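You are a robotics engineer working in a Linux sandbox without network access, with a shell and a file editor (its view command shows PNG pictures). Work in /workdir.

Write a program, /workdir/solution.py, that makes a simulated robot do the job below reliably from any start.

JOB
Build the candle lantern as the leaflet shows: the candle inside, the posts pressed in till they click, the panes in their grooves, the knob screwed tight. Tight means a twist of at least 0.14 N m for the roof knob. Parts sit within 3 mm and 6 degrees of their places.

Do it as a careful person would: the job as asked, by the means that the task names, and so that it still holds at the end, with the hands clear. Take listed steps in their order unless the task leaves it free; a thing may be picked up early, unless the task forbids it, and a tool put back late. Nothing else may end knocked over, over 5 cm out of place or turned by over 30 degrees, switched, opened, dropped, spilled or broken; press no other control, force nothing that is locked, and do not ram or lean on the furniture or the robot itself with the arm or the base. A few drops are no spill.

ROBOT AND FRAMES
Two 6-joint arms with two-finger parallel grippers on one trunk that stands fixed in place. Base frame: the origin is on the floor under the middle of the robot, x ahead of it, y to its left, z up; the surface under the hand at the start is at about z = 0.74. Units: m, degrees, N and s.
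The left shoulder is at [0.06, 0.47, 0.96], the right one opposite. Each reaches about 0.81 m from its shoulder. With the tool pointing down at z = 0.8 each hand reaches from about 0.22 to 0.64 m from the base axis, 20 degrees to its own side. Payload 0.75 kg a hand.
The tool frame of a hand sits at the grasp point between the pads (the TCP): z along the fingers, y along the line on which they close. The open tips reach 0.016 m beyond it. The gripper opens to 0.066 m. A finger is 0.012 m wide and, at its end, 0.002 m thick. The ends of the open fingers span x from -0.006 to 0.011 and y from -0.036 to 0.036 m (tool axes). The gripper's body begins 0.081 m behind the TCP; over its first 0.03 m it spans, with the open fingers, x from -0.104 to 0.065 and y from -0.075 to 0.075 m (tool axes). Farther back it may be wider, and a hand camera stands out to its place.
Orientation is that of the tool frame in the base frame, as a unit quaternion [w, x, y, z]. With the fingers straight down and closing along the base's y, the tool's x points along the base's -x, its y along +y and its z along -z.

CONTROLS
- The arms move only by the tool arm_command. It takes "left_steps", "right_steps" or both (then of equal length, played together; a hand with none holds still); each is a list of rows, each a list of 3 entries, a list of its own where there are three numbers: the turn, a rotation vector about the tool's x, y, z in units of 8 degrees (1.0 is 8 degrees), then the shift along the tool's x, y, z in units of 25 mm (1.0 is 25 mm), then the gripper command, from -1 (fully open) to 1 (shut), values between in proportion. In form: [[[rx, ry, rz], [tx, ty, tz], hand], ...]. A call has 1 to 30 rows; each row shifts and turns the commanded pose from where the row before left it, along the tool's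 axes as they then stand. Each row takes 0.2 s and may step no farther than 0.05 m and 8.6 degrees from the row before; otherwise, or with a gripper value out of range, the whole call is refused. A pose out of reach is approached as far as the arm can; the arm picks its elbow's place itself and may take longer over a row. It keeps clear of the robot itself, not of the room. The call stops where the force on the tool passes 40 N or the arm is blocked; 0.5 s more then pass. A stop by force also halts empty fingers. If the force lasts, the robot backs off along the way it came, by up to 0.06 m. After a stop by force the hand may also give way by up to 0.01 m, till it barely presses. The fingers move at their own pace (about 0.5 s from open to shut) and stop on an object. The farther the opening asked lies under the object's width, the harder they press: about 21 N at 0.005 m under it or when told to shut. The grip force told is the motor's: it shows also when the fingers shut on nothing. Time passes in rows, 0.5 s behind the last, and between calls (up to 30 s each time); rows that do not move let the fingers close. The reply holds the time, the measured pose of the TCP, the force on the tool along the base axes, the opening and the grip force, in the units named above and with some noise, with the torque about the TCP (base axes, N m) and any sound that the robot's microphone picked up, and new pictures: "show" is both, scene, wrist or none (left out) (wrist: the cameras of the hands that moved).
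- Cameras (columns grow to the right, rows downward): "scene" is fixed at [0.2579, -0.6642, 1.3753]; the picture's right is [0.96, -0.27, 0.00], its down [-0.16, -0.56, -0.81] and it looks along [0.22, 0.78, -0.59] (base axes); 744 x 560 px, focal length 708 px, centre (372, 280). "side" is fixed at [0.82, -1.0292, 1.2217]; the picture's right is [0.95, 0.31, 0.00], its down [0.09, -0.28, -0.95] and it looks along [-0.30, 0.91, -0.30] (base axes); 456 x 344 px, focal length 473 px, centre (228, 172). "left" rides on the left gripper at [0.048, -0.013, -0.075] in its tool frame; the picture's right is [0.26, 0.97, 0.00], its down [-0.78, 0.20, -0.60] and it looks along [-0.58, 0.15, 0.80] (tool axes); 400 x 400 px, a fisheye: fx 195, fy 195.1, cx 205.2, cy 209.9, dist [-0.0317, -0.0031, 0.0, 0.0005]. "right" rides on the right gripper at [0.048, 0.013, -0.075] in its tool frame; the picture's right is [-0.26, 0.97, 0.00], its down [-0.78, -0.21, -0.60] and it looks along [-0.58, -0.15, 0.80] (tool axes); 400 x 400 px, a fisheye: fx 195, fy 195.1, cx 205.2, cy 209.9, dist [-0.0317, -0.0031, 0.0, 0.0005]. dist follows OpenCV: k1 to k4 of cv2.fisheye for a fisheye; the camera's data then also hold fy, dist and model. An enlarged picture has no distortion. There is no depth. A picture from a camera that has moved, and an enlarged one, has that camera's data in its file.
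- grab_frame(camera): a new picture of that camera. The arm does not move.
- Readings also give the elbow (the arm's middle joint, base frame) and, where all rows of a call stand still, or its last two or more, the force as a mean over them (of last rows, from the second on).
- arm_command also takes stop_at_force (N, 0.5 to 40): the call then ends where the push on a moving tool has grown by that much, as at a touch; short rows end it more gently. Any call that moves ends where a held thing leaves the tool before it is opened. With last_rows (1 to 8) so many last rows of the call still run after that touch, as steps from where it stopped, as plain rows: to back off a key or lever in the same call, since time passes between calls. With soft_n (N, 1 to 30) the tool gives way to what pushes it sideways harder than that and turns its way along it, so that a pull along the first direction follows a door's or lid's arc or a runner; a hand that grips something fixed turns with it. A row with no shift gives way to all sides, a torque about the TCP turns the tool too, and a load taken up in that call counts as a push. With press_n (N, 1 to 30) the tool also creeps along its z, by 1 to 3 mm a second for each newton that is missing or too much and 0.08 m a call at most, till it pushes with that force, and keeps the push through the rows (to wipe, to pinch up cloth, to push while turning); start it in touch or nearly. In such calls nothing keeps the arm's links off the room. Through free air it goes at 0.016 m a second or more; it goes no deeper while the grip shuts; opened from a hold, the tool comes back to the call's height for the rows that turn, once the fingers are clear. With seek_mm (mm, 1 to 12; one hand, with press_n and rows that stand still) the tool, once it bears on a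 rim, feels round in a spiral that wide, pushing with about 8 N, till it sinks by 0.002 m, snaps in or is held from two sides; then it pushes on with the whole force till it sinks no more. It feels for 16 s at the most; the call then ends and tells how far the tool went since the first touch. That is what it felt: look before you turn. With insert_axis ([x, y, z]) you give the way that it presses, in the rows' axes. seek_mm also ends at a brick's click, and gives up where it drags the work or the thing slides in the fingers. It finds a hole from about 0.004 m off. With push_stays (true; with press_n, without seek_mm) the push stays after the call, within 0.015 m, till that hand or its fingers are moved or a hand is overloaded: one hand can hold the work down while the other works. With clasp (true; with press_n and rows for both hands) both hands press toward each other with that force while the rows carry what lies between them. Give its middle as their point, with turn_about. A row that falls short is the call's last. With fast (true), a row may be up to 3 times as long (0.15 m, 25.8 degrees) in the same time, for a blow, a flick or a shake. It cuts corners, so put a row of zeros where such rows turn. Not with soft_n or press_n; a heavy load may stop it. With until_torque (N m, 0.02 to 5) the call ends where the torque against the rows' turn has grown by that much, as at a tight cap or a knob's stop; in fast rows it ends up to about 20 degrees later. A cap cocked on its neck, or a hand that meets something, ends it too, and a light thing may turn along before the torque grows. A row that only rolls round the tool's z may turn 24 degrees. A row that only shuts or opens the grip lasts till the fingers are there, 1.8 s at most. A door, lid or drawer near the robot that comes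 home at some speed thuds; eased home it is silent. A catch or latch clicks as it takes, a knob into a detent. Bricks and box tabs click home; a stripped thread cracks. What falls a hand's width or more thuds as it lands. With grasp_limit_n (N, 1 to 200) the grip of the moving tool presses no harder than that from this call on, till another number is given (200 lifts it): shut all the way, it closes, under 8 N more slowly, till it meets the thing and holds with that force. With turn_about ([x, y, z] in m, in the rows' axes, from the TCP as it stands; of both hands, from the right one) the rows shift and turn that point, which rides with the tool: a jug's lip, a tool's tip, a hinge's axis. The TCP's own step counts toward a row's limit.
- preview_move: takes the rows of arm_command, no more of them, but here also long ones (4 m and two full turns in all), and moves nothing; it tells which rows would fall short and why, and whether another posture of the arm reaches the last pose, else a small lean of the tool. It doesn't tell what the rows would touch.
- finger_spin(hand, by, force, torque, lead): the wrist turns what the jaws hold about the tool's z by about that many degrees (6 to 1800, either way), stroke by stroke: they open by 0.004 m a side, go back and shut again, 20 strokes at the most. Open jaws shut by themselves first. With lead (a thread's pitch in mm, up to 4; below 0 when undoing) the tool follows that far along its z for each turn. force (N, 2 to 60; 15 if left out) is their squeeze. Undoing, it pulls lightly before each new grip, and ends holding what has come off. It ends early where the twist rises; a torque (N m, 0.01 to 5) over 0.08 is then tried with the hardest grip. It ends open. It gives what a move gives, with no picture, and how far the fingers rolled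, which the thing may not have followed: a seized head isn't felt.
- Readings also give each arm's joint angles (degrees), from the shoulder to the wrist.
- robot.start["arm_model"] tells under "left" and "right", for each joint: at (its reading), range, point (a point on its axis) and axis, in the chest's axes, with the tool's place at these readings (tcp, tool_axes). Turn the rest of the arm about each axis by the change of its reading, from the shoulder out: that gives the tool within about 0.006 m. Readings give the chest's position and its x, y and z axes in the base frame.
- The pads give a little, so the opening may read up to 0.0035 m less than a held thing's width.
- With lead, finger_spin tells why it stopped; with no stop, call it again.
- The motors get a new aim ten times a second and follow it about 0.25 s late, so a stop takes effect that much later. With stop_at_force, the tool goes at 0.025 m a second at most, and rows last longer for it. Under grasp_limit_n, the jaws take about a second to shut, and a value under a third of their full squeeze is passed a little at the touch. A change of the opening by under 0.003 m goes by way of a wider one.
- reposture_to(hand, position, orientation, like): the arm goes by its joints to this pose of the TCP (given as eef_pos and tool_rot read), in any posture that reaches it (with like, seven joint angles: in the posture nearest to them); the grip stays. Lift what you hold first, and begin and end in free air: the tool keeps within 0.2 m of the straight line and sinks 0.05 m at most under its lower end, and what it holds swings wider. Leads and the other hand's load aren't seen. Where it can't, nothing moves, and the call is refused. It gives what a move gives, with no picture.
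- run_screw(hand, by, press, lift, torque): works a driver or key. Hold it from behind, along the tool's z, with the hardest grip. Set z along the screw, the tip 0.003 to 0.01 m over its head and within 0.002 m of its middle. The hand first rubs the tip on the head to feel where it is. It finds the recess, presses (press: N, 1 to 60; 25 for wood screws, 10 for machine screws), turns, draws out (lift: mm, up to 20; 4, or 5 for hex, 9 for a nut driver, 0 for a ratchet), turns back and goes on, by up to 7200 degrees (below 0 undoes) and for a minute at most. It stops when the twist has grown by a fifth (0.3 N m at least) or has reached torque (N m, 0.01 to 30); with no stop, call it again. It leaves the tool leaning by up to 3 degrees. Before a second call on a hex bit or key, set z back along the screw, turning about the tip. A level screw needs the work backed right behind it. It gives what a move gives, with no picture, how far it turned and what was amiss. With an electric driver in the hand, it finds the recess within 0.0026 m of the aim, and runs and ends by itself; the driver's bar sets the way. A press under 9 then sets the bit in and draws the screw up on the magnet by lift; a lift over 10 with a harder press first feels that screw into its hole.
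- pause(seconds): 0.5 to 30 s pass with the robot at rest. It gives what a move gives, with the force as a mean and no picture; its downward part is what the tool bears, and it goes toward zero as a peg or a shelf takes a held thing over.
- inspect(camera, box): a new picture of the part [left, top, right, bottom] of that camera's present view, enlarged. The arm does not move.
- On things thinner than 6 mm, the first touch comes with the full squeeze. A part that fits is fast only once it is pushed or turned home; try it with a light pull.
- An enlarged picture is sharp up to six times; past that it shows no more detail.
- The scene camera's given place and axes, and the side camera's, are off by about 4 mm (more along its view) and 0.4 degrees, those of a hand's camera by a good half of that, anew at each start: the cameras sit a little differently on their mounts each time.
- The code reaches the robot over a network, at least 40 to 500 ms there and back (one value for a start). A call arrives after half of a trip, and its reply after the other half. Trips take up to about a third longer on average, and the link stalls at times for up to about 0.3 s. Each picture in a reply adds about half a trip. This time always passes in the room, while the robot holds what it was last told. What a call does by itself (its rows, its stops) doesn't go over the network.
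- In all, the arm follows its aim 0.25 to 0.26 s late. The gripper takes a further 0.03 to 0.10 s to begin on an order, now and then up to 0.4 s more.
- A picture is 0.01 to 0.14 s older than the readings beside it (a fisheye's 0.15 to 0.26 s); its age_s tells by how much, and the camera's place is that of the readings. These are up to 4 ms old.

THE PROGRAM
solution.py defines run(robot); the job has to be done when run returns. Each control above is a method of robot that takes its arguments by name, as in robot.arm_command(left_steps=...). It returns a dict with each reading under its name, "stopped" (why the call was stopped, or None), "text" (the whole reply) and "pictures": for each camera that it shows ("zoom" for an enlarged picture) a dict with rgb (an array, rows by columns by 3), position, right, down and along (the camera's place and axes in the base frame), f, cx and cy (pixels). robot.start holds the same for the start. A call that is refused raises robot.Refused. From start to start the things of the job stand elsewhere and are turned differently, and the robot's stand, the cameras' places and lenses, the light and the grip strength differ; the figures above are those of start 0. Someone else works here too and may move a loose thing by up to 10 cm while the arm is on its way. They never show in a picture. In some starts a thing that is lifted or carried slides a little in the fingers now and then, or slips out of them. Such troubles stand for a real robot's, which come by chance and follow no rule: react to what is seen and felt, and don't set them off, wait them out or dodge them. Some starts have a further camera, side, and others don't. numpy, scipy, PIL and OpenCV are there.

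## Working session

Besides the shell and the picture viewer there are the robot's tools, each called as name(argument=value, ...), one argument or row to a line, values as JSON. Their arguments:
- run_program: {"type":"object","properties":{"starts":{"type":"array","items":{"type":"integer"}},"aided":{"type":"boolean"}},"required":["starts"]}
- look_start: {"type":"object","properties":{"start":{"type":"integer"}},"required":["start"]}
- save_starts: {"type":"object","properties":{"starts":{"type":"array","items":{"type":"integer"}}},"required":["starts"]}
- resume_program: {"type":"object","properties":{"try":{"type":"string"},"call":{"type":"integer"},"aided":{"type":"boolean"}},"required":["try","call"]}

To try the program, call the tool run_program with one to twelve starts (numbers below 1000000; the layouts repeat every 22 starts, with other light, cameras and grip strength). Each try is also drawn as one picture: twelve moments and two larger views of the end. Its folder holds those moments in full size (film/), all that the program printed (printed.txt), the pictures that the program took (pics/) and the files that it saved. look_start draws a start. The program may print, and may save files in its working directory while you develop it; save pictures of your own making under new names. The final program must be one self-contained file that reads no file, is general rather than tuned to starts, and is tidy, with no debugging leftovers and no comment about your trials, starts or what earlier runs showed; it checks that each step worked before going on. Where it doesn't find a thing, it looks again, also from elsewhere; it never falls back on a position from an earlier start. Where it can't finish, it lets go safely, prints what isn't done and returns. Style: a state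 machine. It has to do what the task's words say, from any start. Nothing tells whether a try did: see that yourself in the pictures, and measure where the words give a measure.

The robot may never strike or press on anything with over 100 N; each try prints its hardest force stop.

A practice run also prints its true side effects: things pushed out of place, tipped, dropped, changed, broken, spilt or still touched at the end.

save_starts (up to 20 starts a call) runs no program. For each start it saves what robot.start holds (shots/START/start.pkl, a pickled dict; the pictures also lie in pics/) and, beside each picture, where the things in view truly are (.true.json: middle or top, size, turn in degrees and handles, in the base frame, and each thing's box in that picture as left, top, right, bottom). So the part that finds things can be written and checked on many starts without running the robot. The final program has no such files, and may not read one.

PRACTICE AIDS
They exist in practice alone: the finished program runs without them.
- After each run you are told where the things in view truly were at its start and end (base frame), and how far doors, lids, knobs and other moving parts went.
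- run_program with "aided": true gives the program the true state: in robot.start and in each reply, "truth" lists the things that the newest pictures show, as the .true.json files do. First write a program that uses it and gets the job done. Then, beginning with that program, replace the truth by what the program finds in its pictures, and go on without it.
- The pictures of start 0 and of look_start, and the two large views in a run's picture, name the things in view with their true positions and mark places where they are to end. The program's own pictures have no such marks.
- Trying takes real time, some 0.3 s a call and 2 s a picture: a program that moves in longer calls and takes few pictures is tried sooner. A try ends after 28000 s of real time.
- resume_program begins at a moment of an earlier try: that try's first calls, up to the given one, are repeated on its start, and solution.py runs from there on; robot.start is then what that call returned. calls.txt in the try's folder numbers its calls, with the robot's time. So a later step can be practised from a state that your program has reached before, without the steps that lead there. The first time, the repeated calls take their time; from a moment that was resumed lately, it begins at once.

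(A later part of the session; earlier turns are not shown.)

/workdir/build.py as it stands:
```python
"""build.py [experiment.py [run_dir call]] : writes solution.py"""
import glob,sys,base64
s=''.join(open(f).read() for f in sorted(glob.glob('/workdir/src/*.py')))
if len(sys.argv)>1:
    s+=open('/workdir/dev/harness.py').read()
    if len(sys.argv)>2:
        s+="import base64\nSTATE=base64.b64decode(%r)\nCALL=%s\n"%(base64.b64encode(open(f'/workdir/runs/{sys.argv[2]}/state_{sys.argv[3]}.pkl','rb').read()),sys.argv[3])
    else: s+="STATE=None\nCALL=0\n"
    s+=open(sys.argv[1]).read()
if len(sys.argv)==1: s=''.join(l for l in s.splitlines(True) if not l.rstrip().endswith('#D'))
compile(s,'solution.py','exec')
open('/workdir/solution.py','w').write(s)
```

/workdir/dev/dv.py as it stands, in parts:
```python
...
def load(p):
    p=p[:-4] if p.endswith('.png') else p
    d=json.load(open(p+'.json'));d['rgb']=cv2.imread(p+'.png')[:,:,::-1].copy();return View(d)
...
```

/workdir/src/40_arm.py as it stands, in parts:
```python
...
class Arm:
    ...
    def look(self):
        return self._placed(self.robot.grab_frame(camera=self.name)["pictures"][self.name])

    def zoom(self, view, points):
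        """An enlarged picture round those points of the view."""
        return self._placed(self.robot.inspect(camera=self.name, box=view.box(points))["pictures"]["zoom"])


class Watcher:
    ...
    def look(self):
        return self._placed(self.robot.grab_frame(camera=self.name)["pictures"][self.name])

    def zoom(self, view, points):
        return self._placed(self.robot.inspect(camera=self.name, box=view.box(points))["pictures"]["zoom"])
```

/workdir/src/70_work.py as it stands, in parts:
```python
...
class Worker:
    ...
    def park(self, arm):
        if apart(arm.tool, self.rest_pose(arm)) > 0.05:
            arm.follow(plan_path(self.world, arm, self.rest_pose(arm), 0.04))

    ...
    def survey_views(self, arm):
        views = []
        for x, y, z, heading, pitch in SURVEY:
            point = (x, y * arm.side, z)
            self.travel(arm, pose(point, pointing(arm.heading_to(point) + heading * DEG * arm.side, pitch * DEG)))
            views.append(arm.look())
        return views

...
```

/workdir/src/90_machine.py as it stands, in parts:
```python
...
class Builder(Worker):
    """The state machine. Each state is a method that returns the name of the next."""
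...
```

```bash
cd /workdir; ls -la --time-style=full-iso runs/029_start*/printed.txt | cut -c30-; grep -v "^== \|others" runs/029_start16/printed.txt | cut -c1-170 | sed -n '4,48p'; echo ......; grep -v "^== \|others\|haul" runs/029_start15/printed.txt | cut -c1-170 | sed -n '4,26p'
```

```text
8 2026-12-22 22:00:19.229110373 +0000 runs/029_start1/printed.txt
8 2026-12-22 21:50:26.384595638 +0000 runs/029_start15/printed.txt
5 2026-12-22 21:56:18.010414294 +0000 runs/029_start16/printed.txt
8 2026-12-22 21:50:15.790399016 +0000 runs/029_start6/printed.txt
right [-1.2 -0.3  0.1  2.6  2.3 -1.7  2.9  0.6  1.2  0.   0.2 -0.   1.3  2.1 -0.6  0.1 -0.1 -0.1]
-- drag #36 t=78.4
  drag post rack [ 0. 37.  0.] merit 1.0 left [0.0 0.0 58.0] yaw 0.0 lean [0. 0.]
  track post rack 0.92 684 [-0.09  0.25  0.08] [0.07 0.03 0.05]
  pinch post miss [-0.2  0.6 -0.2] opening 17.6
    haul 0 [0.2 3.6 0. ] dz -0.7 [0. 0. 0.] [ 8.4 -9.6 -2.5] 17.6
    haul 1 [-0.6  1.7  0. ] dz -0.3 [0.1 1.  0. ] [ 8.8 -8.6 -2.1] 17.6
    haul 2 [0.1 1.4 0. ] dz -0.4 [-0.1  1.5  0. ] [ 8.3 -8.6 -1.7] 17.6
    haul 3 [-0.4  0.7  0. ] dz -0.1 [-0.1  1.9  0. ] [ 7.1 -8.9 -3.2] 17.6
  track post rack 0.85 599 [4.02 4.42 0.01] [ 0.1  -0.02  6.85]
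  dragged, off [ 1.7275 -6.6703  6.8319]
-- drag #52 t=111.3
  drag post rack [-1.7275  6.6703 -6.8319] merit 1.0 left [0.0 0.0 58.0] yaw 0.0 lean [0. 0.]
  track post rack 0.84 681 [-0.12 -0.64 -0.04] [ 0.06 -0.01 -0.09]
  pinch post miss [ 0.  -0.3  0.6] opening 17.6
    haul 0 [ 0.1  0.4 -0. ] dz 0.0 [0. 0. 0.] [-0.8  0.1 -0.4] 17.6
    haul 1 [0.3 0.  0. ] dz -0.0 [0.  0.1 0. ] [ 5.  -4.1 -1.9] 17.6
  track post rack 0.86 598 [3.17 4.15 0.02] [ 0.05 -0.02  7.3 ]
  dragged, off [ 1.123  -5.2159  7.3369]
-- fetch #64 t=132.7
  plan socket table 0.88 right [351.7 -7.1 764.8] yaw 40.9 lean [7.5 6.5] -> [328.2 -136.7 764.8] yaw 0.9 lean [9.9 0.2]
  track socket 0.77 146 [ 1.05  0.36 -0.03] [-0.   -0.    1.71]
  pinch socket miss [-0.7  0.2  1.5] opening 45.3
  hold 0.71 134 [-0.44 -0.66 -0.  ] [ 0.03 -0.06 -0.  ] 45.3
   slid? 0.7 [-0.48 -0.72  0.2 ] [ 0.02 -0.38  0.  ]
-- carry #74 t=159.9
-- align #75 t=164.0
  hold 0.7 132 [-0.58 -0.24 -0.54] [ 0.06 -0.14 -0.01] 45.3
   slid? 0.62 [-2.15  0.42  0.3 ] [ 0.12  4.2  -0.03]
-- insert #77 t=165.8
  lower 0.0 push 4: [ 0.86  0.42 -0.13] [ 0.07 -0.38  0.45] [1.7 2.6 9. ] 45.3
-- release #78 t=168.2
  track socket 0.74 146 [ 0.43  0.25 -0.04] [ 0.01 -0.    6.15]
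-- drag #83 t=172.6
  drag base [-238.4758  -30.9686  -45.    ] merit 0.4 right [-44.9 -10.3 37.3] yaw 90.0 lean [ 0.  36.8]
  track base 0.92 225 [ 0.37 -1.11  0.73] [ 0.01 -0.11  0.01]
  pinch base miss [-0.4 -0.6 -2.9] opening 43.1
    haul 0 [-6.7  1.3 -0. ] dz 1.9 [0. 0. 0.] [14.9 16.5 -4.6] 42.1
   #93 arm_command: stopped in row 2 (right hand): the held thing left the tool; the commanded pose is now the measured one
drag: the right arm stopped in row 2 (right hand): the held thing left the tool; the commanded pose is now the measured one
  !!TRUTH base d=13 dz=0 tilt=0 at [0.558, 0.031, 0.752]
  MOVED base [545.4 29.0 740.0] yaw -43.9 lean [0. 0.] {'name': 'lantern base', 'centre': [0.558, 0.031, 0.752], 'size': [0.132, 0.132, 0.024], 'yaw': -39.0, 'tilt': 0, '
-- drag #100 t=206.1
  drag post rack [-1.123   5.2159 -7.3369] merit 1.0 left [0.0 0.0 58.0] yaw 0.0 lean [0. 0.]
  track post rack 0.85 688 [ 0.01 -0.28 -0.02] [ 0.07 -0.    0.03]
......
right [-2.6 -0.3  0.1  6.5  0.4  2.8  0.2 -2.3  3.2 -0.   0.  -0.  -2.6  2.1 -0.2 -0.2 -0.2 -0.1]
-- drag #36 t=77.5
  drag post rack [-37.   0.   0.] merit 0.99 left [0.0 0.0 58.0] yaw 0.0 lean [0. 0.]
  track post rack 0.97 721 [-0.53 -0.35  0.23] [ 0.01 -0.04 -0.04]
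  pinch post miss [-0.  -0.2  0.7] opening 16.8
  track post rack 0.92 716 [4.23 3.49 0.05] [-0.03 -0.05 -6.33]
  dragged, off [ 4.0184 -3.5959 -6.5198]
-- fetch #52 t=107.6
  plan candle table 1.0 left [355.2 25.1 784.0] yaw -90.0 lean [0. 0.] -> [286.7 159.7 784.0] yaw 0.0 lean [0. 0.]
  track candle 0.79 160 [-0.22 -0.48 -0.01] [ 0.01 -0.    0.01]
  pinch candle miss [-0.2 -0.9  0.5] opening 37.7
  hold 0.92 135 [ 0.55  0.28 -0.38] [ 0.03 -0.35 -0.  ] 37.7
-- carry #61 t=124.8
-- align #62 t=129.4
  hold 0.96 134 [ 0.01  0.61 -0.24] [ 0.13 -0.3   0.  ] 37.7
-- insert #64 t=131.1
  lower 0.0 push 4: [1.42 0.62 1.12] [ 0.2  -0.21  0.07] [-1.2 -0.1 12.1] 37.7
-- release #65 t=133.4
   #67 arm_command: heard: thud
  track candle 0.54 134 [15.31 -8.68  0.01] [-0. -0.  0.]
release: the candle is not where it was
  !!TRUTH candle d=134 dz=-746 tilt=89 at [0.421, 0.159, 0.019]
  MOVED candle [286.7 159.7 740.0] yaw -91.5 lean [0. 0.] {'name': 'red pillar candle', 'centre': [0.421, 0.159, 0.019], 'size': [0.039, 0.039, 0.062], 'yaw': -88.0, 'til
```

View /workdir/runs/029_start15/film.png

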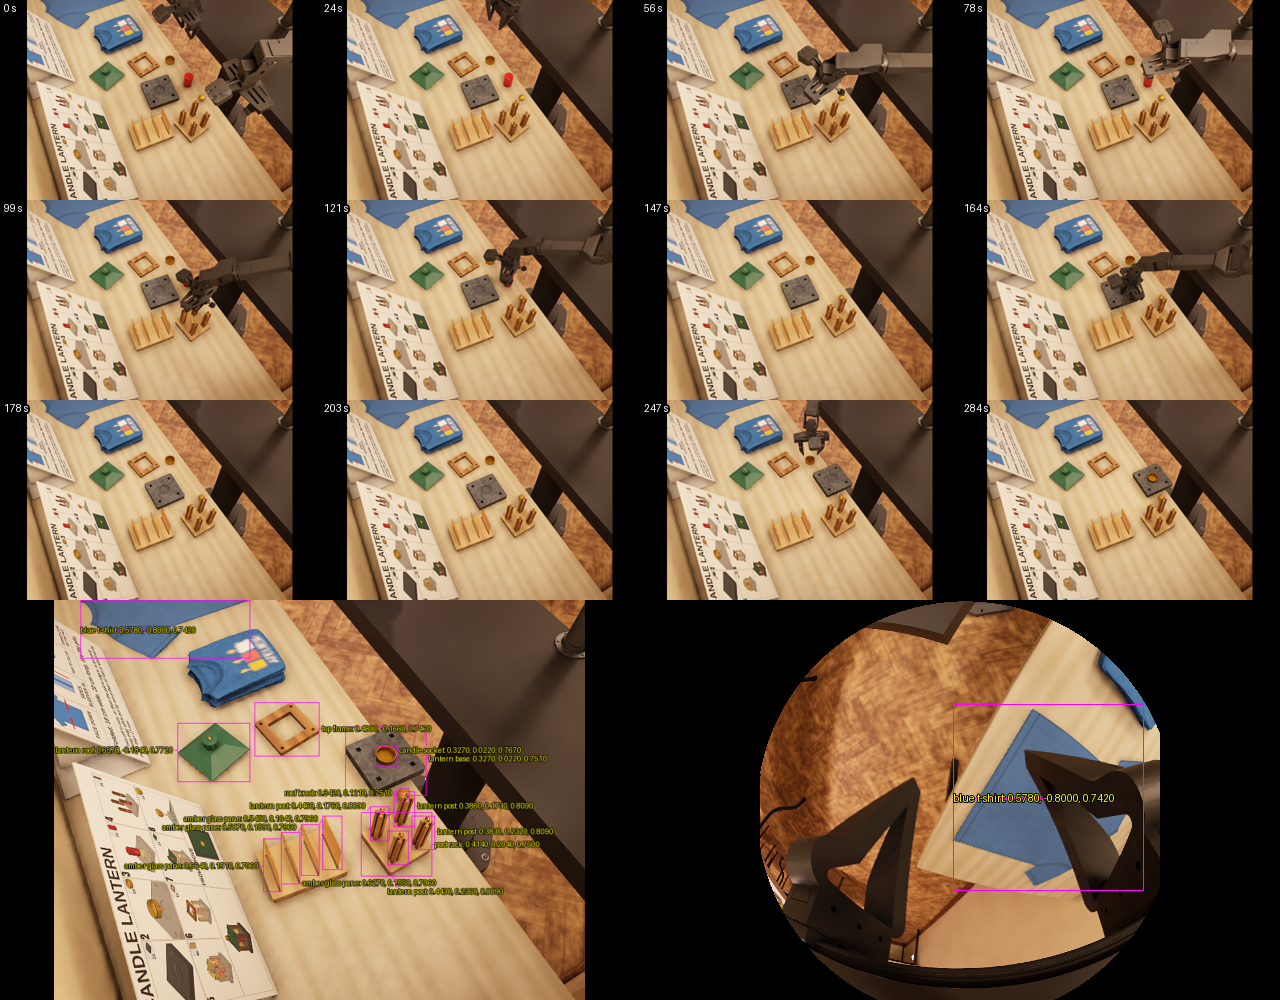

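```bash
cd /workdir && python3 - <<'E'
import json,glob
for s in range(20):
    L={t['name']:t for f in glob.glob(f'shots/{s}/pics/*.true.json') for t in json.load(open(f))['things']}
    print(s,[(n[:12],t['centre'][:2],t['yaw']) for n,t in L.items() if 'shirt' in n or 'leaf' in n],end='; ' if s%2==0 else '\n')
E
cat > dev/y0.py <<'E'
def run(robot):
    w = Builder(robot)
    for a in w.arms: w.park(a)
    v = w.scene.look()
    w.scene.zoom(v, np.array([(x, y, z) for x in (.24, .72) for y in (-.3, .36) for z in (.74, .85)]))
    for a in w.arms[::-1]: w.survey_views(a)
E
python3 build.py dev/y0.py
```

```text
0 []; 1 []
2 []; 3 []
4 []; 5 []
6 []; 7 []
8 []; 9 []
10 []; 11 []
12 []; 13 []
14 []; 15 []
16 []; 17 []
18 []; 19 []
```

run_program(
  starts=[44,23,25,27,29,30,32,37,41],
  aided=true,
)

```text
start 44: the program ran to its end; ended at 82 s after 35 calls; force stops 0; side effects: none; picture: runs/030_start44/film.png
truly, at the start (base frame, m): lantern base middle [0.436, 0.013, 0.752], turned -84.0 degrees; candle socket middle [0.302, -0.066, 0.748], turned 42.0 degrees; red pillar candle middle [0.311, 0.079, 0.771], turned 78.0 degrees; amber glass pane middle [0.499, 0.182, 0.796], turned -95.0 degrees; amber glass pane middle [0.542, 0.178, 0.796], turned -95.0 degrees; amber glass pane middle [0.582, 0.175, 0.796], turned -95.0 degrees; amber glass pane middle [0.619, 0.171, 0.796], turned -95.0 degrees; top frame middle [0.432, -0.177, 0.746], turned 41.0 degrees; lantern roof middle [0.618, -0.125, 0.772], turned -75.0 degrees; lantern post middle [0.307, 0.251, 0.809], turned -101.0 degrees; lantern post middle [0.296, 0.192, 0.809], turned -101.0 degrees; lantern post middle [0.366, 0.24, 0.809], turned -101.0 degrees; lantern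 post middle [0.355, 0.181, 0.809], turned -101.0 degrees; roof knob middle [0.561, 0.072, 0.751], turned -149.0 degrees; post rack middle [0.331, 0.216, 0.75], turned -101.0 degrees; pane rack middle [0.56, 0.177, 0.752], turned -95.0 degrees
truly, at the end (base frame, m): lantern base middle [0.436, 0.013, 0.752], turned -84.0 degrees; candle socket middle [0.302, -0.066, 0.748], turned 42.0 degrees; red pillar candle middle [0.311, 0.079, 0.771], turned 78.0 degrees; amber glass pane middle [0.499, 0.182, 0.796], turned -95.0 degrees; amber glass pane middle [0.542, 0.178, 0.796], turned -95.0 degrees; amber glass pane middle [0.582, 0.175, 0.796], turned -95.0 degrees; amber glass pane middle [0.619, 0.171, 0.796], turned -95.0 degrees; top frame middle [0.432, -0.177, 0.746], turned 41.0 degrees; lantern roof middle [0.618, -0.125, 0.772], turned -75.0 degrees; lantern post middle [0.307, 0.251, 0.809], turned -101.0 degrees; lantern post middle [0.296, 0.192, 0.809], turned -101.0 degrees; lantern post middle [0.366, 0.24, 0.809], turned -101.0 degrees; lantern post middle [0.355, 0.181, 0.809], turned -101.0 degrees; roof knob middle [0.561, 0.072, 0.751], turned -149.0 degrees; post rack middle [0.331, 0.216, 0.75], turned -101.0 degrees; pane rack middle [0.56, 0.177, 0.752], turned -95.0 degrees

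start 23: the program ran to its end; ended at 77 s after 35 calls; force stops 0; side effects: none; picture: runs/030_start23/film.png
truly, at the start (base frame, m): lantern base middle [0.493, 0.012, 0.752], turned -91.0 degrees; candle socket middle [0.364, -0.02, 0.748], turned -167.0 degrees; red pillar candle middle [0.356, -0.191, 0.771], turned 20.0 degrees; amber glass pane middle [0.48, 0.235, 0.796], turned -71.0 degrees; amber glass pane middle [0.521, 0.249, 0.796], turned -71.0 degrees; amber glass pane middle [0.558, 0.262, 0.796], turned -71.0 degrees; amber glass pane middle [0.594, 0.274, 0.796], turned -71.0 degrees; top frame middle [0.461, -0.156, 0.746], turned 84.0 degrees; lantern roof middle [0.597, -0.14, 0.772], turned -90.0 degrees; lantern post middle [0.308, 0.21, 0.809], turned -81.0 degrees; lantern post middle [0.318, 0.151, 0.809], turned -81.0 degrees; lantern post middle [0.368, 0.219, 0.809], turned -81.0 degrees; lantern post middle [0.377, 0.16, 0.809], turned -81.0 degrees; roof knob middle [0.65, -0.036, 0.751], turned -57.0 degrees; post rack middle [0.343, 0.185, 0.75], turned -81.0 degrees; pane rack middle [0.538, 0.255, 0.752], turned -71.0 degrees
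truly, at the end (base frame, m): lantern base middle [0.493, 0.012, 0.752], turned -91.0 degrees; candle socket middle [0.364, -0.02, 0.748], turned -167.0 degrees; red pillar candle middle [0.356, -0.191, 0.771], turned 20.0 degrees; amber glass pane middle [0.48, 0.235, 0.796], turned -71.0 degrees; amber glass pane middle [0.521, 0.249, 0.796], turned -71.0 degrees; amber glass pane middle [0.558, 0.262, 0.796], turned -71.0 degrees; amber glass pane middle [0.594, 0.274, 0.796], turned -71.0 degrees; top frame middle [0.461, -0.156, 0.746], turned 84.0 degrees; lantern roof middle [0.597, -0.14, 0.772], turned -90.0 degrees; lantern post middle [0.308, 0.21, 0.809], turned -81.0 degrees; lantern post middle [0.318, 0.151, 0.809], turned -81.0 degrees; lantern post middle [0.368, 0.219, 0.809], turned -81.0 degrees; lantern post middle [0.377, 0.16, 0.809], turned -81.0 degrees; roof knob middle [0.65, -0.036, 0.751], turned -57.0 degrees; post rack middle [0.343, 0.185, 0.75], turned -81.0 degrees; pane rack middle [0.538, 0.255, 0.752], turned -71.0 degrees

start 25: the program ran to its end; ended at 81 s after 35 calls; force stops 0; side effects: none; picture: runs/030_start25/film.png
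truly, at the start (base frame, m): lantern base middle [0.49, 0.087, 0.752], turned -96.0 degrees; candle socket middle [0.306, 0.026, 0.748], turned -148.0 degrees; red pillar candle middle [0.324, -0.076, 0.771], turned 53.0 degrees; amber glass pane middle [0.48, 0.233, 0.796], turned -82.0 degrees; amber glass pane middle [0.522, 0.238, 0.796], turned -82.0 degrees; amber glass pane middle [0.562, 0.243, 0.796], turned -82.0 degrees; amber glass pane middle [0.599, 0.248, 0.796], turned -82.0 degrees; top frame middle [0.445, -0.108, 0.746], turned -105.0 degrees; lantern roof middle [0.593, -0.096, 0.772], turned -86.0 degrees; lantern post middle [0.31, 0.228, 0.809], turned -99.0 degrees; lantern post middle [0.301, 0.169, 0.809], turned -99.0 degrees; lantern post middle [0.37, 0.219, 0.809], turned -99.0 degrees; lantern post middle [0.36, 0.16, 0.809], turned -99.0 degrees; roof knob middle [0.598, 0.023, 0.751], turned -2.0 degrees; post rack middle [0.335, 0.194, 0.75], turned -99.0 degrees; folded blue t-shirt middle [0.462, -0.345, 0.771], turned -89.0 degrees
truly, at the end (base frame, m): lantern base middle [0.49, 0.087, 0.752], turned -96.0 degrees; candle socket middle [0.306, 0.026, 0.748], turned -148.0 degrees; red pillar candle middle [0.324, -0.076, 0.771], turned 53.0 degrees; amber glass pane middle [0.48, 0.233, 0.796], turned -82.0 degrees; amber glass pane middle [0.522, 0.238, 0.796], turned -82.0 degrees; amber glass pane middle [0.562, 0.243, 0.796], turned -82.0 degrees; amber glass pane middle [0.599, 0.248, 0.796], turned -82.0 degrees; top frame middle [0.445, -0.108, 0.746], turned -105.0 degrees; lantern roof middle [0.593, -0.096, 0.772], turned -86.0 degrees; lantern post middle [0.31, 0.228, 0.809], turned -99.0 degrees; lantern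 post middle [0.301, 0.169, 0.809], turned -99.0 degrees; lantern post middle [0.37, 0.219, 0.809], turned -99.0 degrees; lantern post middle [0.36, 0.16, 0.809], turned -99.0 degrees; roof knob middle [0.598, 0.023, 0.751], turned -2.0 degrees; post rack middle [0.335, 0.194, 0.75], turned -99.0 degrees; pane rack middle [0.541, 0.241, 0.752], turned -82.0 degrees

start 27: the program ran to its end; ended at 81 s after 35 calls; force stops 0; side effects: none; picture: runs/030_start27/film.png
truly, at the start (base frame, m): lantern base middle [0.505, 0.04, 0.752], turned -151.0 degrees; candle socket middle [0.314, 0.104, 0.748], turned 56.0 degrees; red pillar candle middle [0.34, -0.104, 0.771], turned 91.0 degrees; amber glass pane middle [0.502, 0.232, 0.796], turned -104.0 degrees; amber glass pane middle [0.543, 0.221, 0.796], turned -104.0 degrees; amber glass pane middle [0.582, 0.211, 0.796], turned -104.0 degrees; amber glass pane middle [0.618, 0.202, 0.796], turned -104.0 degrees; top frame middle [0.445, -0.162, 0.746], turned -100.0 degrees; lantern roof middle [0.599, -0.193, 0.772], turned -86.0 degrees; lantern post middle [0.301, 0.251, 0.809], turned -98.0 degrees; lantern post middle [0.293, 0.192, 0.809], turned -98.0 degrees; lantern post middle [0.361, 0.243, 0.809], turned -98.0 degrees; lantern post middle [0.353, 0.184, 0.809], turned -98.0 degrees; roof knob middle [0.355, -0.025, 0.751], turned 180.0 degrees; post rack middle [0.327, 0.218, 0.75], turned -98.0 degrees; pane rack middle [0.561, 0.217, 0.752], turned -104.0 degrees
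truly, at the end (base frame, m): lantern base middle [0.505, 0.04, 0.752], turned -151.0 degrees; candle socket middle [0.314, 0.104, 0.748], turned 56.0 degrees; red pillar candle middle [0.34, -0.104, 0.771], turned 91.0 degrees; amber glass pane middle [0.502, 0.232, 0.796], turned -104.0 degrees; amber glass pane middle [0.543, 0.221, 0.796], turned -104.0 degrees; amber glass pane middle [0.582, 0.211, 0.796], turned -104.0 degrees; amber glass pane middle [0.618, 0.202, 0.796], turned -104.0 degrees; top frame middle [0.445, -0.162, 0.746], turned -100.0 degrees; lantern roof middle [0.599, -0.193, 0.772], turned -86.0 degrees; lantern post middle [0.301, 0.251, 0.809], turned -98.0 degrees; lantern post middle [0.293, 0.192, 0.809], turned -98.0 degrees; lantern post middle [0.361, 0.243, 0.809], turned -98.0 degrees; lantern post middle [0.353, 0.184, 0.809], turned -98.0 degrees; roof knob middle [0.355, -0.025, 0.751], turned 180.0 degrees; post rack middle [0.327, 0.218, 0.75], turned -98.0 degrees; pane rack middle [0.561, 0.217, 0.752], turned -104.0 degrees

start 29: the program ran to its end; ended at 84 s after 35 calls; force stops 0; side effects: none; picture: runs/030_start29/film.png
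truly, at the start (base frame, m): lantern base middle [0.405, -0.007, 0.752], turned 4.0 degrees; candle socket middle [0.285, -0.063, 0.748], turned 171.0 degrees; red pillar candle middle [0.309, -0.195, 0.771], turned 155.0 degrees; amber glass pane middle [0.536, 0.175, 0.796], turned -92.0 degrees; amber glass pane middle [0.579, 0.174, 0.796], turned -92.0 degrees; amber glass pane middle [0.619, 0.173, 0.796], turned -92.0 degrees; amber glass pane middle [0.656, 0.172, 0.796], turned -92.0 degrees; top frame middle [0.447, -0.195, 0.746], turned -175.0 degrees; lantern roof middle [0.606, -0.075, 0.772], turned 71.0 degrees; lantern post middle [0.353, 0.205, 0.809], turned -125.0 degrees; lantern post middle [0.319, 0.156, 0.809], turned -125.0 degrees; lantern post middle [0.402, 0.171, 0.809], turned -125.0 degrees; lantern post middle [0.368, 0.121, 0.809], turned -125.0 degrees; roof knob middle [0.61, 0.077, 0.751], turned -123.0 degrees; post rack middle [0.36, 0.163, 0.75], turned -125.0 degrees; pane rack middle [0.597, 0.174, 0.752], turned -92.0 degrees
truly, at the end (base frame, m): lantern base middle [0.405, -0.007, 0.752], turned 4.0 degrees; candle socket middle [0.285, -0.063, 0.748], turned 171.0 degrees; red pillar candle middle [0.309, -0.195, 0.771], turned 155.0 degrees; amber glass pane middle [0.536, 0.175, 0.796], turned -92.0 degrees; amber glass pane middle [0.579, 0.174, 0.796], turned -92.0 degrees; amber glass pane middle [0.619, 0.173, 0.796], turned -92.0 degrees; amber glass pane middle [0.656, 0.172, 0.796], turned -92.0 degrees; top frame middle [0.447, -0.195, 0.746], turned -175.0 degrees; lantern roof middle [0.606, -0.075, 0.772], turned 71.0 degrees; lantern post middle [0.353, 0.205, 0.809], turned -125.0 degrees; lantern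 post middle [0.319, 0.156, 0.809], turned -125.0 degrees; lantern post middle [0.402, 0.171, 0.809], turned -125.0 degrees; lantern post middle [0.368, 0.121, 0.809], turned -125.0 degrees; roof knob middle [0.61, 0.077, 0.751], turned -123.0 degrees; post rack middle [0.36, 0.163, 0.75], turned -125.0 degrees; pane rack middle [0.597, 0.174, 0.752], turned -92.0 degrees

start 30: the program ran to its end; ended at 92 s after 35 calls; force stops 0; side effects: none; picture: runs/030_start30/film.png
truly, at the start (base frame, m): lantern base middle [0.406, 0.058, 0.752], turned 178.0 degrees; candle socket middle [0.326, -0.138, 0.748], turned -61.0 degrees; red pillar candle middle [0.586, -0.006, 0.771], turned -123.0 degrees; amber glass pane middle [0.495, 0.258, 0.796], turned -106.0 degrees; amber glass pane middle [0.536, 0.246, 0.796], turned -106.0 degrees; amber glass pane middle [0.575, 0.235, 0.796], turned -106.0 degrees; amber glass pane middle [0.61, 0.225, 0.796], turned -106.0 degrees; top frame middle [0.459, -0.186, 0.746], turned -114.0 degrees; lantern roof middle [0.61, -0.152, 0.772], turned -89.0 degrees; lantern post middle [0.32, 0.235, 0.809], turned -75.0 degrees; lantern post middle [0.335, 0.177, 0.809], turned -75.0 degrees; lantern post middle [0.378, 0.25, 0.809], turned -75.0 degrees; lantern post middle [0.393, 0.192, 0.809], turned -75.0 degrees; roof knob middle [0.459, -0.071, 0.751], turned -95.0 degrees; post rack middle [0.357, 0.213, 0.75], turned -75.0 degrees; pane rack middle [0.554, 0.241, 0.752], turned -106.0 degrees
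truly, at the end (base frame, m): lantern base middle [0.406, 0.058, 0.752], turned 178.0 degrees; candle socket middle [0.326, -0.138, 0.748], turned -61.0 degrees; red pillar candle middle [0.586, -0.006, 0.771], turned -123.0 degrees; amber glass pane middle [0.495, 0.258, 0.796], turned -106.0 degrees; amber glass pane middle [0.536, 0.246, 0.796], turned -106.0 degrees; amber glass pane middle [0.575, 0.235, 0.796], turned -106.0 degrees; amber glass pane middle [0.61, 0.225, 0.796], turned -106.0 degrees; top frame middle [0.459, -0.186, 0.746], turned -114.0 degrees; lantern roof middle [0.61, -0.152, 0.772], turned -89.0 degrees; lantern post middle [0.32, 0.235, 0.809], turned -75.0 degrees; lantern post middle [0.335, 0.177, 0.809], turned -75.0 degrees; lantern post middle [0.378, 0.25, 0.809], turned -75.0 degrees; lantern post middle [0.393, 0.192, 0.809], turned -75.0 degrees; roof knob middle [0.459, -0.071, 0.751], turned -95.0 degrees; post rack middle [0.357, 0.213, 0.75], turned -75.0 degrees; pane rack middle [0.554, 0.241, 0.752], turned -106.0 degrees

start 32: the program ran to its end; ended at 89 s after 35 calls; force stops 0; side effects: none; picture: runs/030_start32/film.png
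truly, at the start (base frame, m): lantern base middle [0.573, 0.035, 0.752], turned 176.0 degrees; candle socket middle [0.429, 0.078, 0.748], turned 54.0 degrees; red pillar candle middle [0.353, 0.055, 0.771], turned 30.0 degrees; amber glass pane middle [0.513, 0.257, 0.796], turned -109.0 degrees; amber glass pane middle [0.553, 0.243, 0.796], turned -109.0 degrees; amber glass pane middle [0.591, 0.23, 0.796], turned -109.0 degrees; amber glass pane middle [0.627, 0.218, 0.796], turned -109.0 degrees; top frame middle [0.346, -0.083, 0.746], turned -77.0 degrees; lantern roof middle [0.605, -0.116, 0.772], turned -93.0 degrees; lantern post middle [0.303, 0.226, 0.809], turned -87.0 degrees; lantern post middle [0.306, 0.166, 0.809], turned -87.0 degrees; lantern post middle [0.363, 0.23, 0.809], turned -87.0 degrees; lantern post middle [0.366, 0.17, 0.809], turned -87.0 degrees; roof knob middle [0.331, -0.24, 0.751], turned -142.0 degrees; post rack middle [0.334, 0.198, 0.75], turned -87.0 degrees; pane rack middle [0.571, 0.237, 0.752], turned -109.0 degrees
truly, at the end (base frame, m): lantern base middle [0.573, 0.035, 0.752], turned 176.0 degrees; candle socket middle [0.429, 0.078, 0.748], turned 54.0 degrees; red pillar candle middle [0.353, 0.055, 0.771], turned 30.0 degrees; amber glass pane middle [0.513, 0.257, 0.796], turned -109.0 degrees; amber glass pane middle [0.553, 0.243, 0.796], turned -109.0 degrees; amber glass pane middle [0.591, 0.23, 0.796], turned -109.0 degrees; amber glass pane middle [0.627, 0.218, 0.796], turned -109.0 degrees; top frame middle [0.346, -0.083, 0.746], turned -77.0 degrees; lantern roof middle [0.605, -0.116, 0.772], turned -93.0 degrees; lantern post middle [0.303, 0.226, 0.809], turned -87.0 degrees; lantern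 post middle [0.306, 0.166, 0.809], turned -87.0 degrees; lantern post middle [0.363, 0.23, 0.809], turned -87.0 degrees; lantern post middle [0.366, 0.17, 0.809], turned -87.0 degrees; roof knob middle [0.331, -0.24, 0.751], turned -142.0 degrees; post rack middle [0.334, 0.198, 0.75], turned -87.0 degrees; pane rack middle [0.571, 0.237, 0.752], turned -109.0 degrees

start 37: the program ran to its end; ended at 85 s after 35 calls; force stops 0; side effects: none; picture: runs/030_start37/film.png
truly, at the start (base frame, m): lantern base middle [0.487, 0.008, 0.752], turned -6.0 degrees; candle socket middle [0.359, -0.126, 0.748], turned 61.0 degrees; red pillar candle middle [0.353, 0.025, 0.771], turned -36.0 degrees; amber glass pane middle [0.545, 0.164, 0.796], turned -96.0 degrees; amber glass pane middle [0.587, 0.159, 0.796], turned -96.0 degrees; amber glass pane middle [0.627, 0.155, 0.796], turned -96.0 degrees; amber glass pane middle [0.664, 0.151, 0.796], turned -96.0 degrees; top frame middle [0.48, -0.166, 0.746], turned -81.0 degrees; lantern roof middle [0.657, -0.184, 0.772], turned -160.0 degrees; lantern post middle [0.412, 0.232, 0.809], turned -80.0 degrees; lantern post middle [0.423, 0.173, 0.809], turned -80.0 degrees; lantern post middle [0.471, 0.242, 0.809], turned -80.0 degrees; lantern post middle [0.482, 0.183, 0.809], turned -80.0 degrees; roof knob middle [0.342, 0.121, 0.751], turned 146.0 degrees; post rack middle [0.447, 0.208, 0.75], turned -80.0 degrees; pane rack middle [0.606, 0.157, 0.752], turned -96.0 degrees
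truly, at the end (base frame, m): lantern base middle [0.487, 0.008, 0.752], turned -6.0 degrees; candle socket middle [0.359, -0.126, 0.748], turned 61.0 degrees; red pillar candle middle [0.353, 0.025, 0.771], turned -36.0 degrees; amber glass pane middle [0.545, 0.164, 0.796], turned -96.0 degrees; amber glass pane middle [0.587, 0.159, 0.796], turned -96.0 degrees; amber glass pane middle [0.627, 0.155, 0.796], turned -96.0 degrees; amber glass pane middle [0.664, 0.151, 0.796], turned -96.0 degrees; top frame middle [0.48, -0.166, 0.746], turned -81.0 degrees; lantern roof middle [0.657, -0.184, 0.772], turned -160.0 degrees; lantern post middle [0.412, 0.232, 0.809], turned -80.0 degrees; lantern post middle [0.423, 0.173, 0.809], turned -80.0 degrees; lantern post middle [0.471, 0.242, 0.809], turned -80.0 degrees; lantern post middle [0.482, 0.183, 0.809], turned -80.0 degrees; roof knob middle [0.342, 0.121, 0.751], turned 146.0 degrees; post rack middle [0.447, 0.208, 0.75], turned -80.0 degrees; pane rack middle [0.606, 0.157, 0.752], turned -96.0 degrees

start 41: the program ran to its end; ended at 84 s after 35 calls; force stops 0; side effects: none; picture: runs/030_start41/film.png
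truly, at the start (base frame, m): lantern base middle [0.528, 0.041, 0.752], turned 94.0 degrees; candle socket middle [0.341, -0.195, 0.748], turned 142.0 degrees; red pillar candle middle [0.573, -0.237, 0.771], turned 85.0 degrees; amber glass pane middle [0.482, 0.213, 0.796], turned -66.0 degrees; amber glass pane middle [0.521, 0.23, 0.796], turned -66.0 degrees; amber glass pane middle [0.558, 0.246, 0.796], turned -66.0 degrees; amber glass pane middle [0.592, 0.261, 0.796], turned -66.0 degrees; top frame middle [0.452, -0.136, 0.746], turned -86.0 degrees; lantern roof middle [0.592, -0.133, 0.772], turned -86.0 degrees; lantern post middle [0.297, 0.141, 0.809], turned -72.0 degrees; lantern post middle [0.316, 0.084, 0.809], turned -72.0 degrees; lantern post middle [0.355, 0.159, 0.809], turned -72.0 degrees; lantern post middle [0.373, 0.102, 0.809], turned -72.0 degrees; roof knob middle [0.308, 0.004, 0.751], turned -161.0 degrees; post rack middle [0.335, 0.121, 0.75], turned -72.0 degrees; pane rack middle [0.538, 0.237, 0.752], turned -66.0 degrees
truly, at the end (base frame, m): lantern base middle [0.528, 0.041, 0.752], turned 94.0 degrees; candle socket middle [0.341, -0.195, 0.748], turned 142.0 degrees; red pillar candle middle [0.573, -0.237, 0.771], turned 85.0 degrees; amber glass pane middle [0.482, 0.213, 0.796], turned -66.0 degrees; amber glass pane middle [0.521, 0.23, 0.796], turned -66.0 degrees; amber glass pane middle [0.558, 0.246, 0.796], turned -66.0 degrees; amber glass pane middle [0.592, 0.261, 0.796], turned -66.0 degrees; top frame middle [0.452, -0.136, 0.746], turned -86.0 degrees; lantern roof middle [0.592, -0.133, 0.772], turned -86.0 degrees; lantern post middle [0.297, 0.141, 0.809], turned -72.0 degrees; lantern post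 middle [0.316, 0.084, 0.809], turned -72.0 degrees; lantern post middle [0.355, 0.159, 0.809], turned -72.0 degrees; lantern post middle [0.373, 0.102, 0.809], turned -72.0 degrees; roof knob middle [0.308, 0.004, 0.751], turned -161.0 degrees; post rack middle [0.335, 0.121, 0.75], turned -72.0 degrees; pane rack middle [0.538, 0.237, 0.752], turned -66.0 degrees
```

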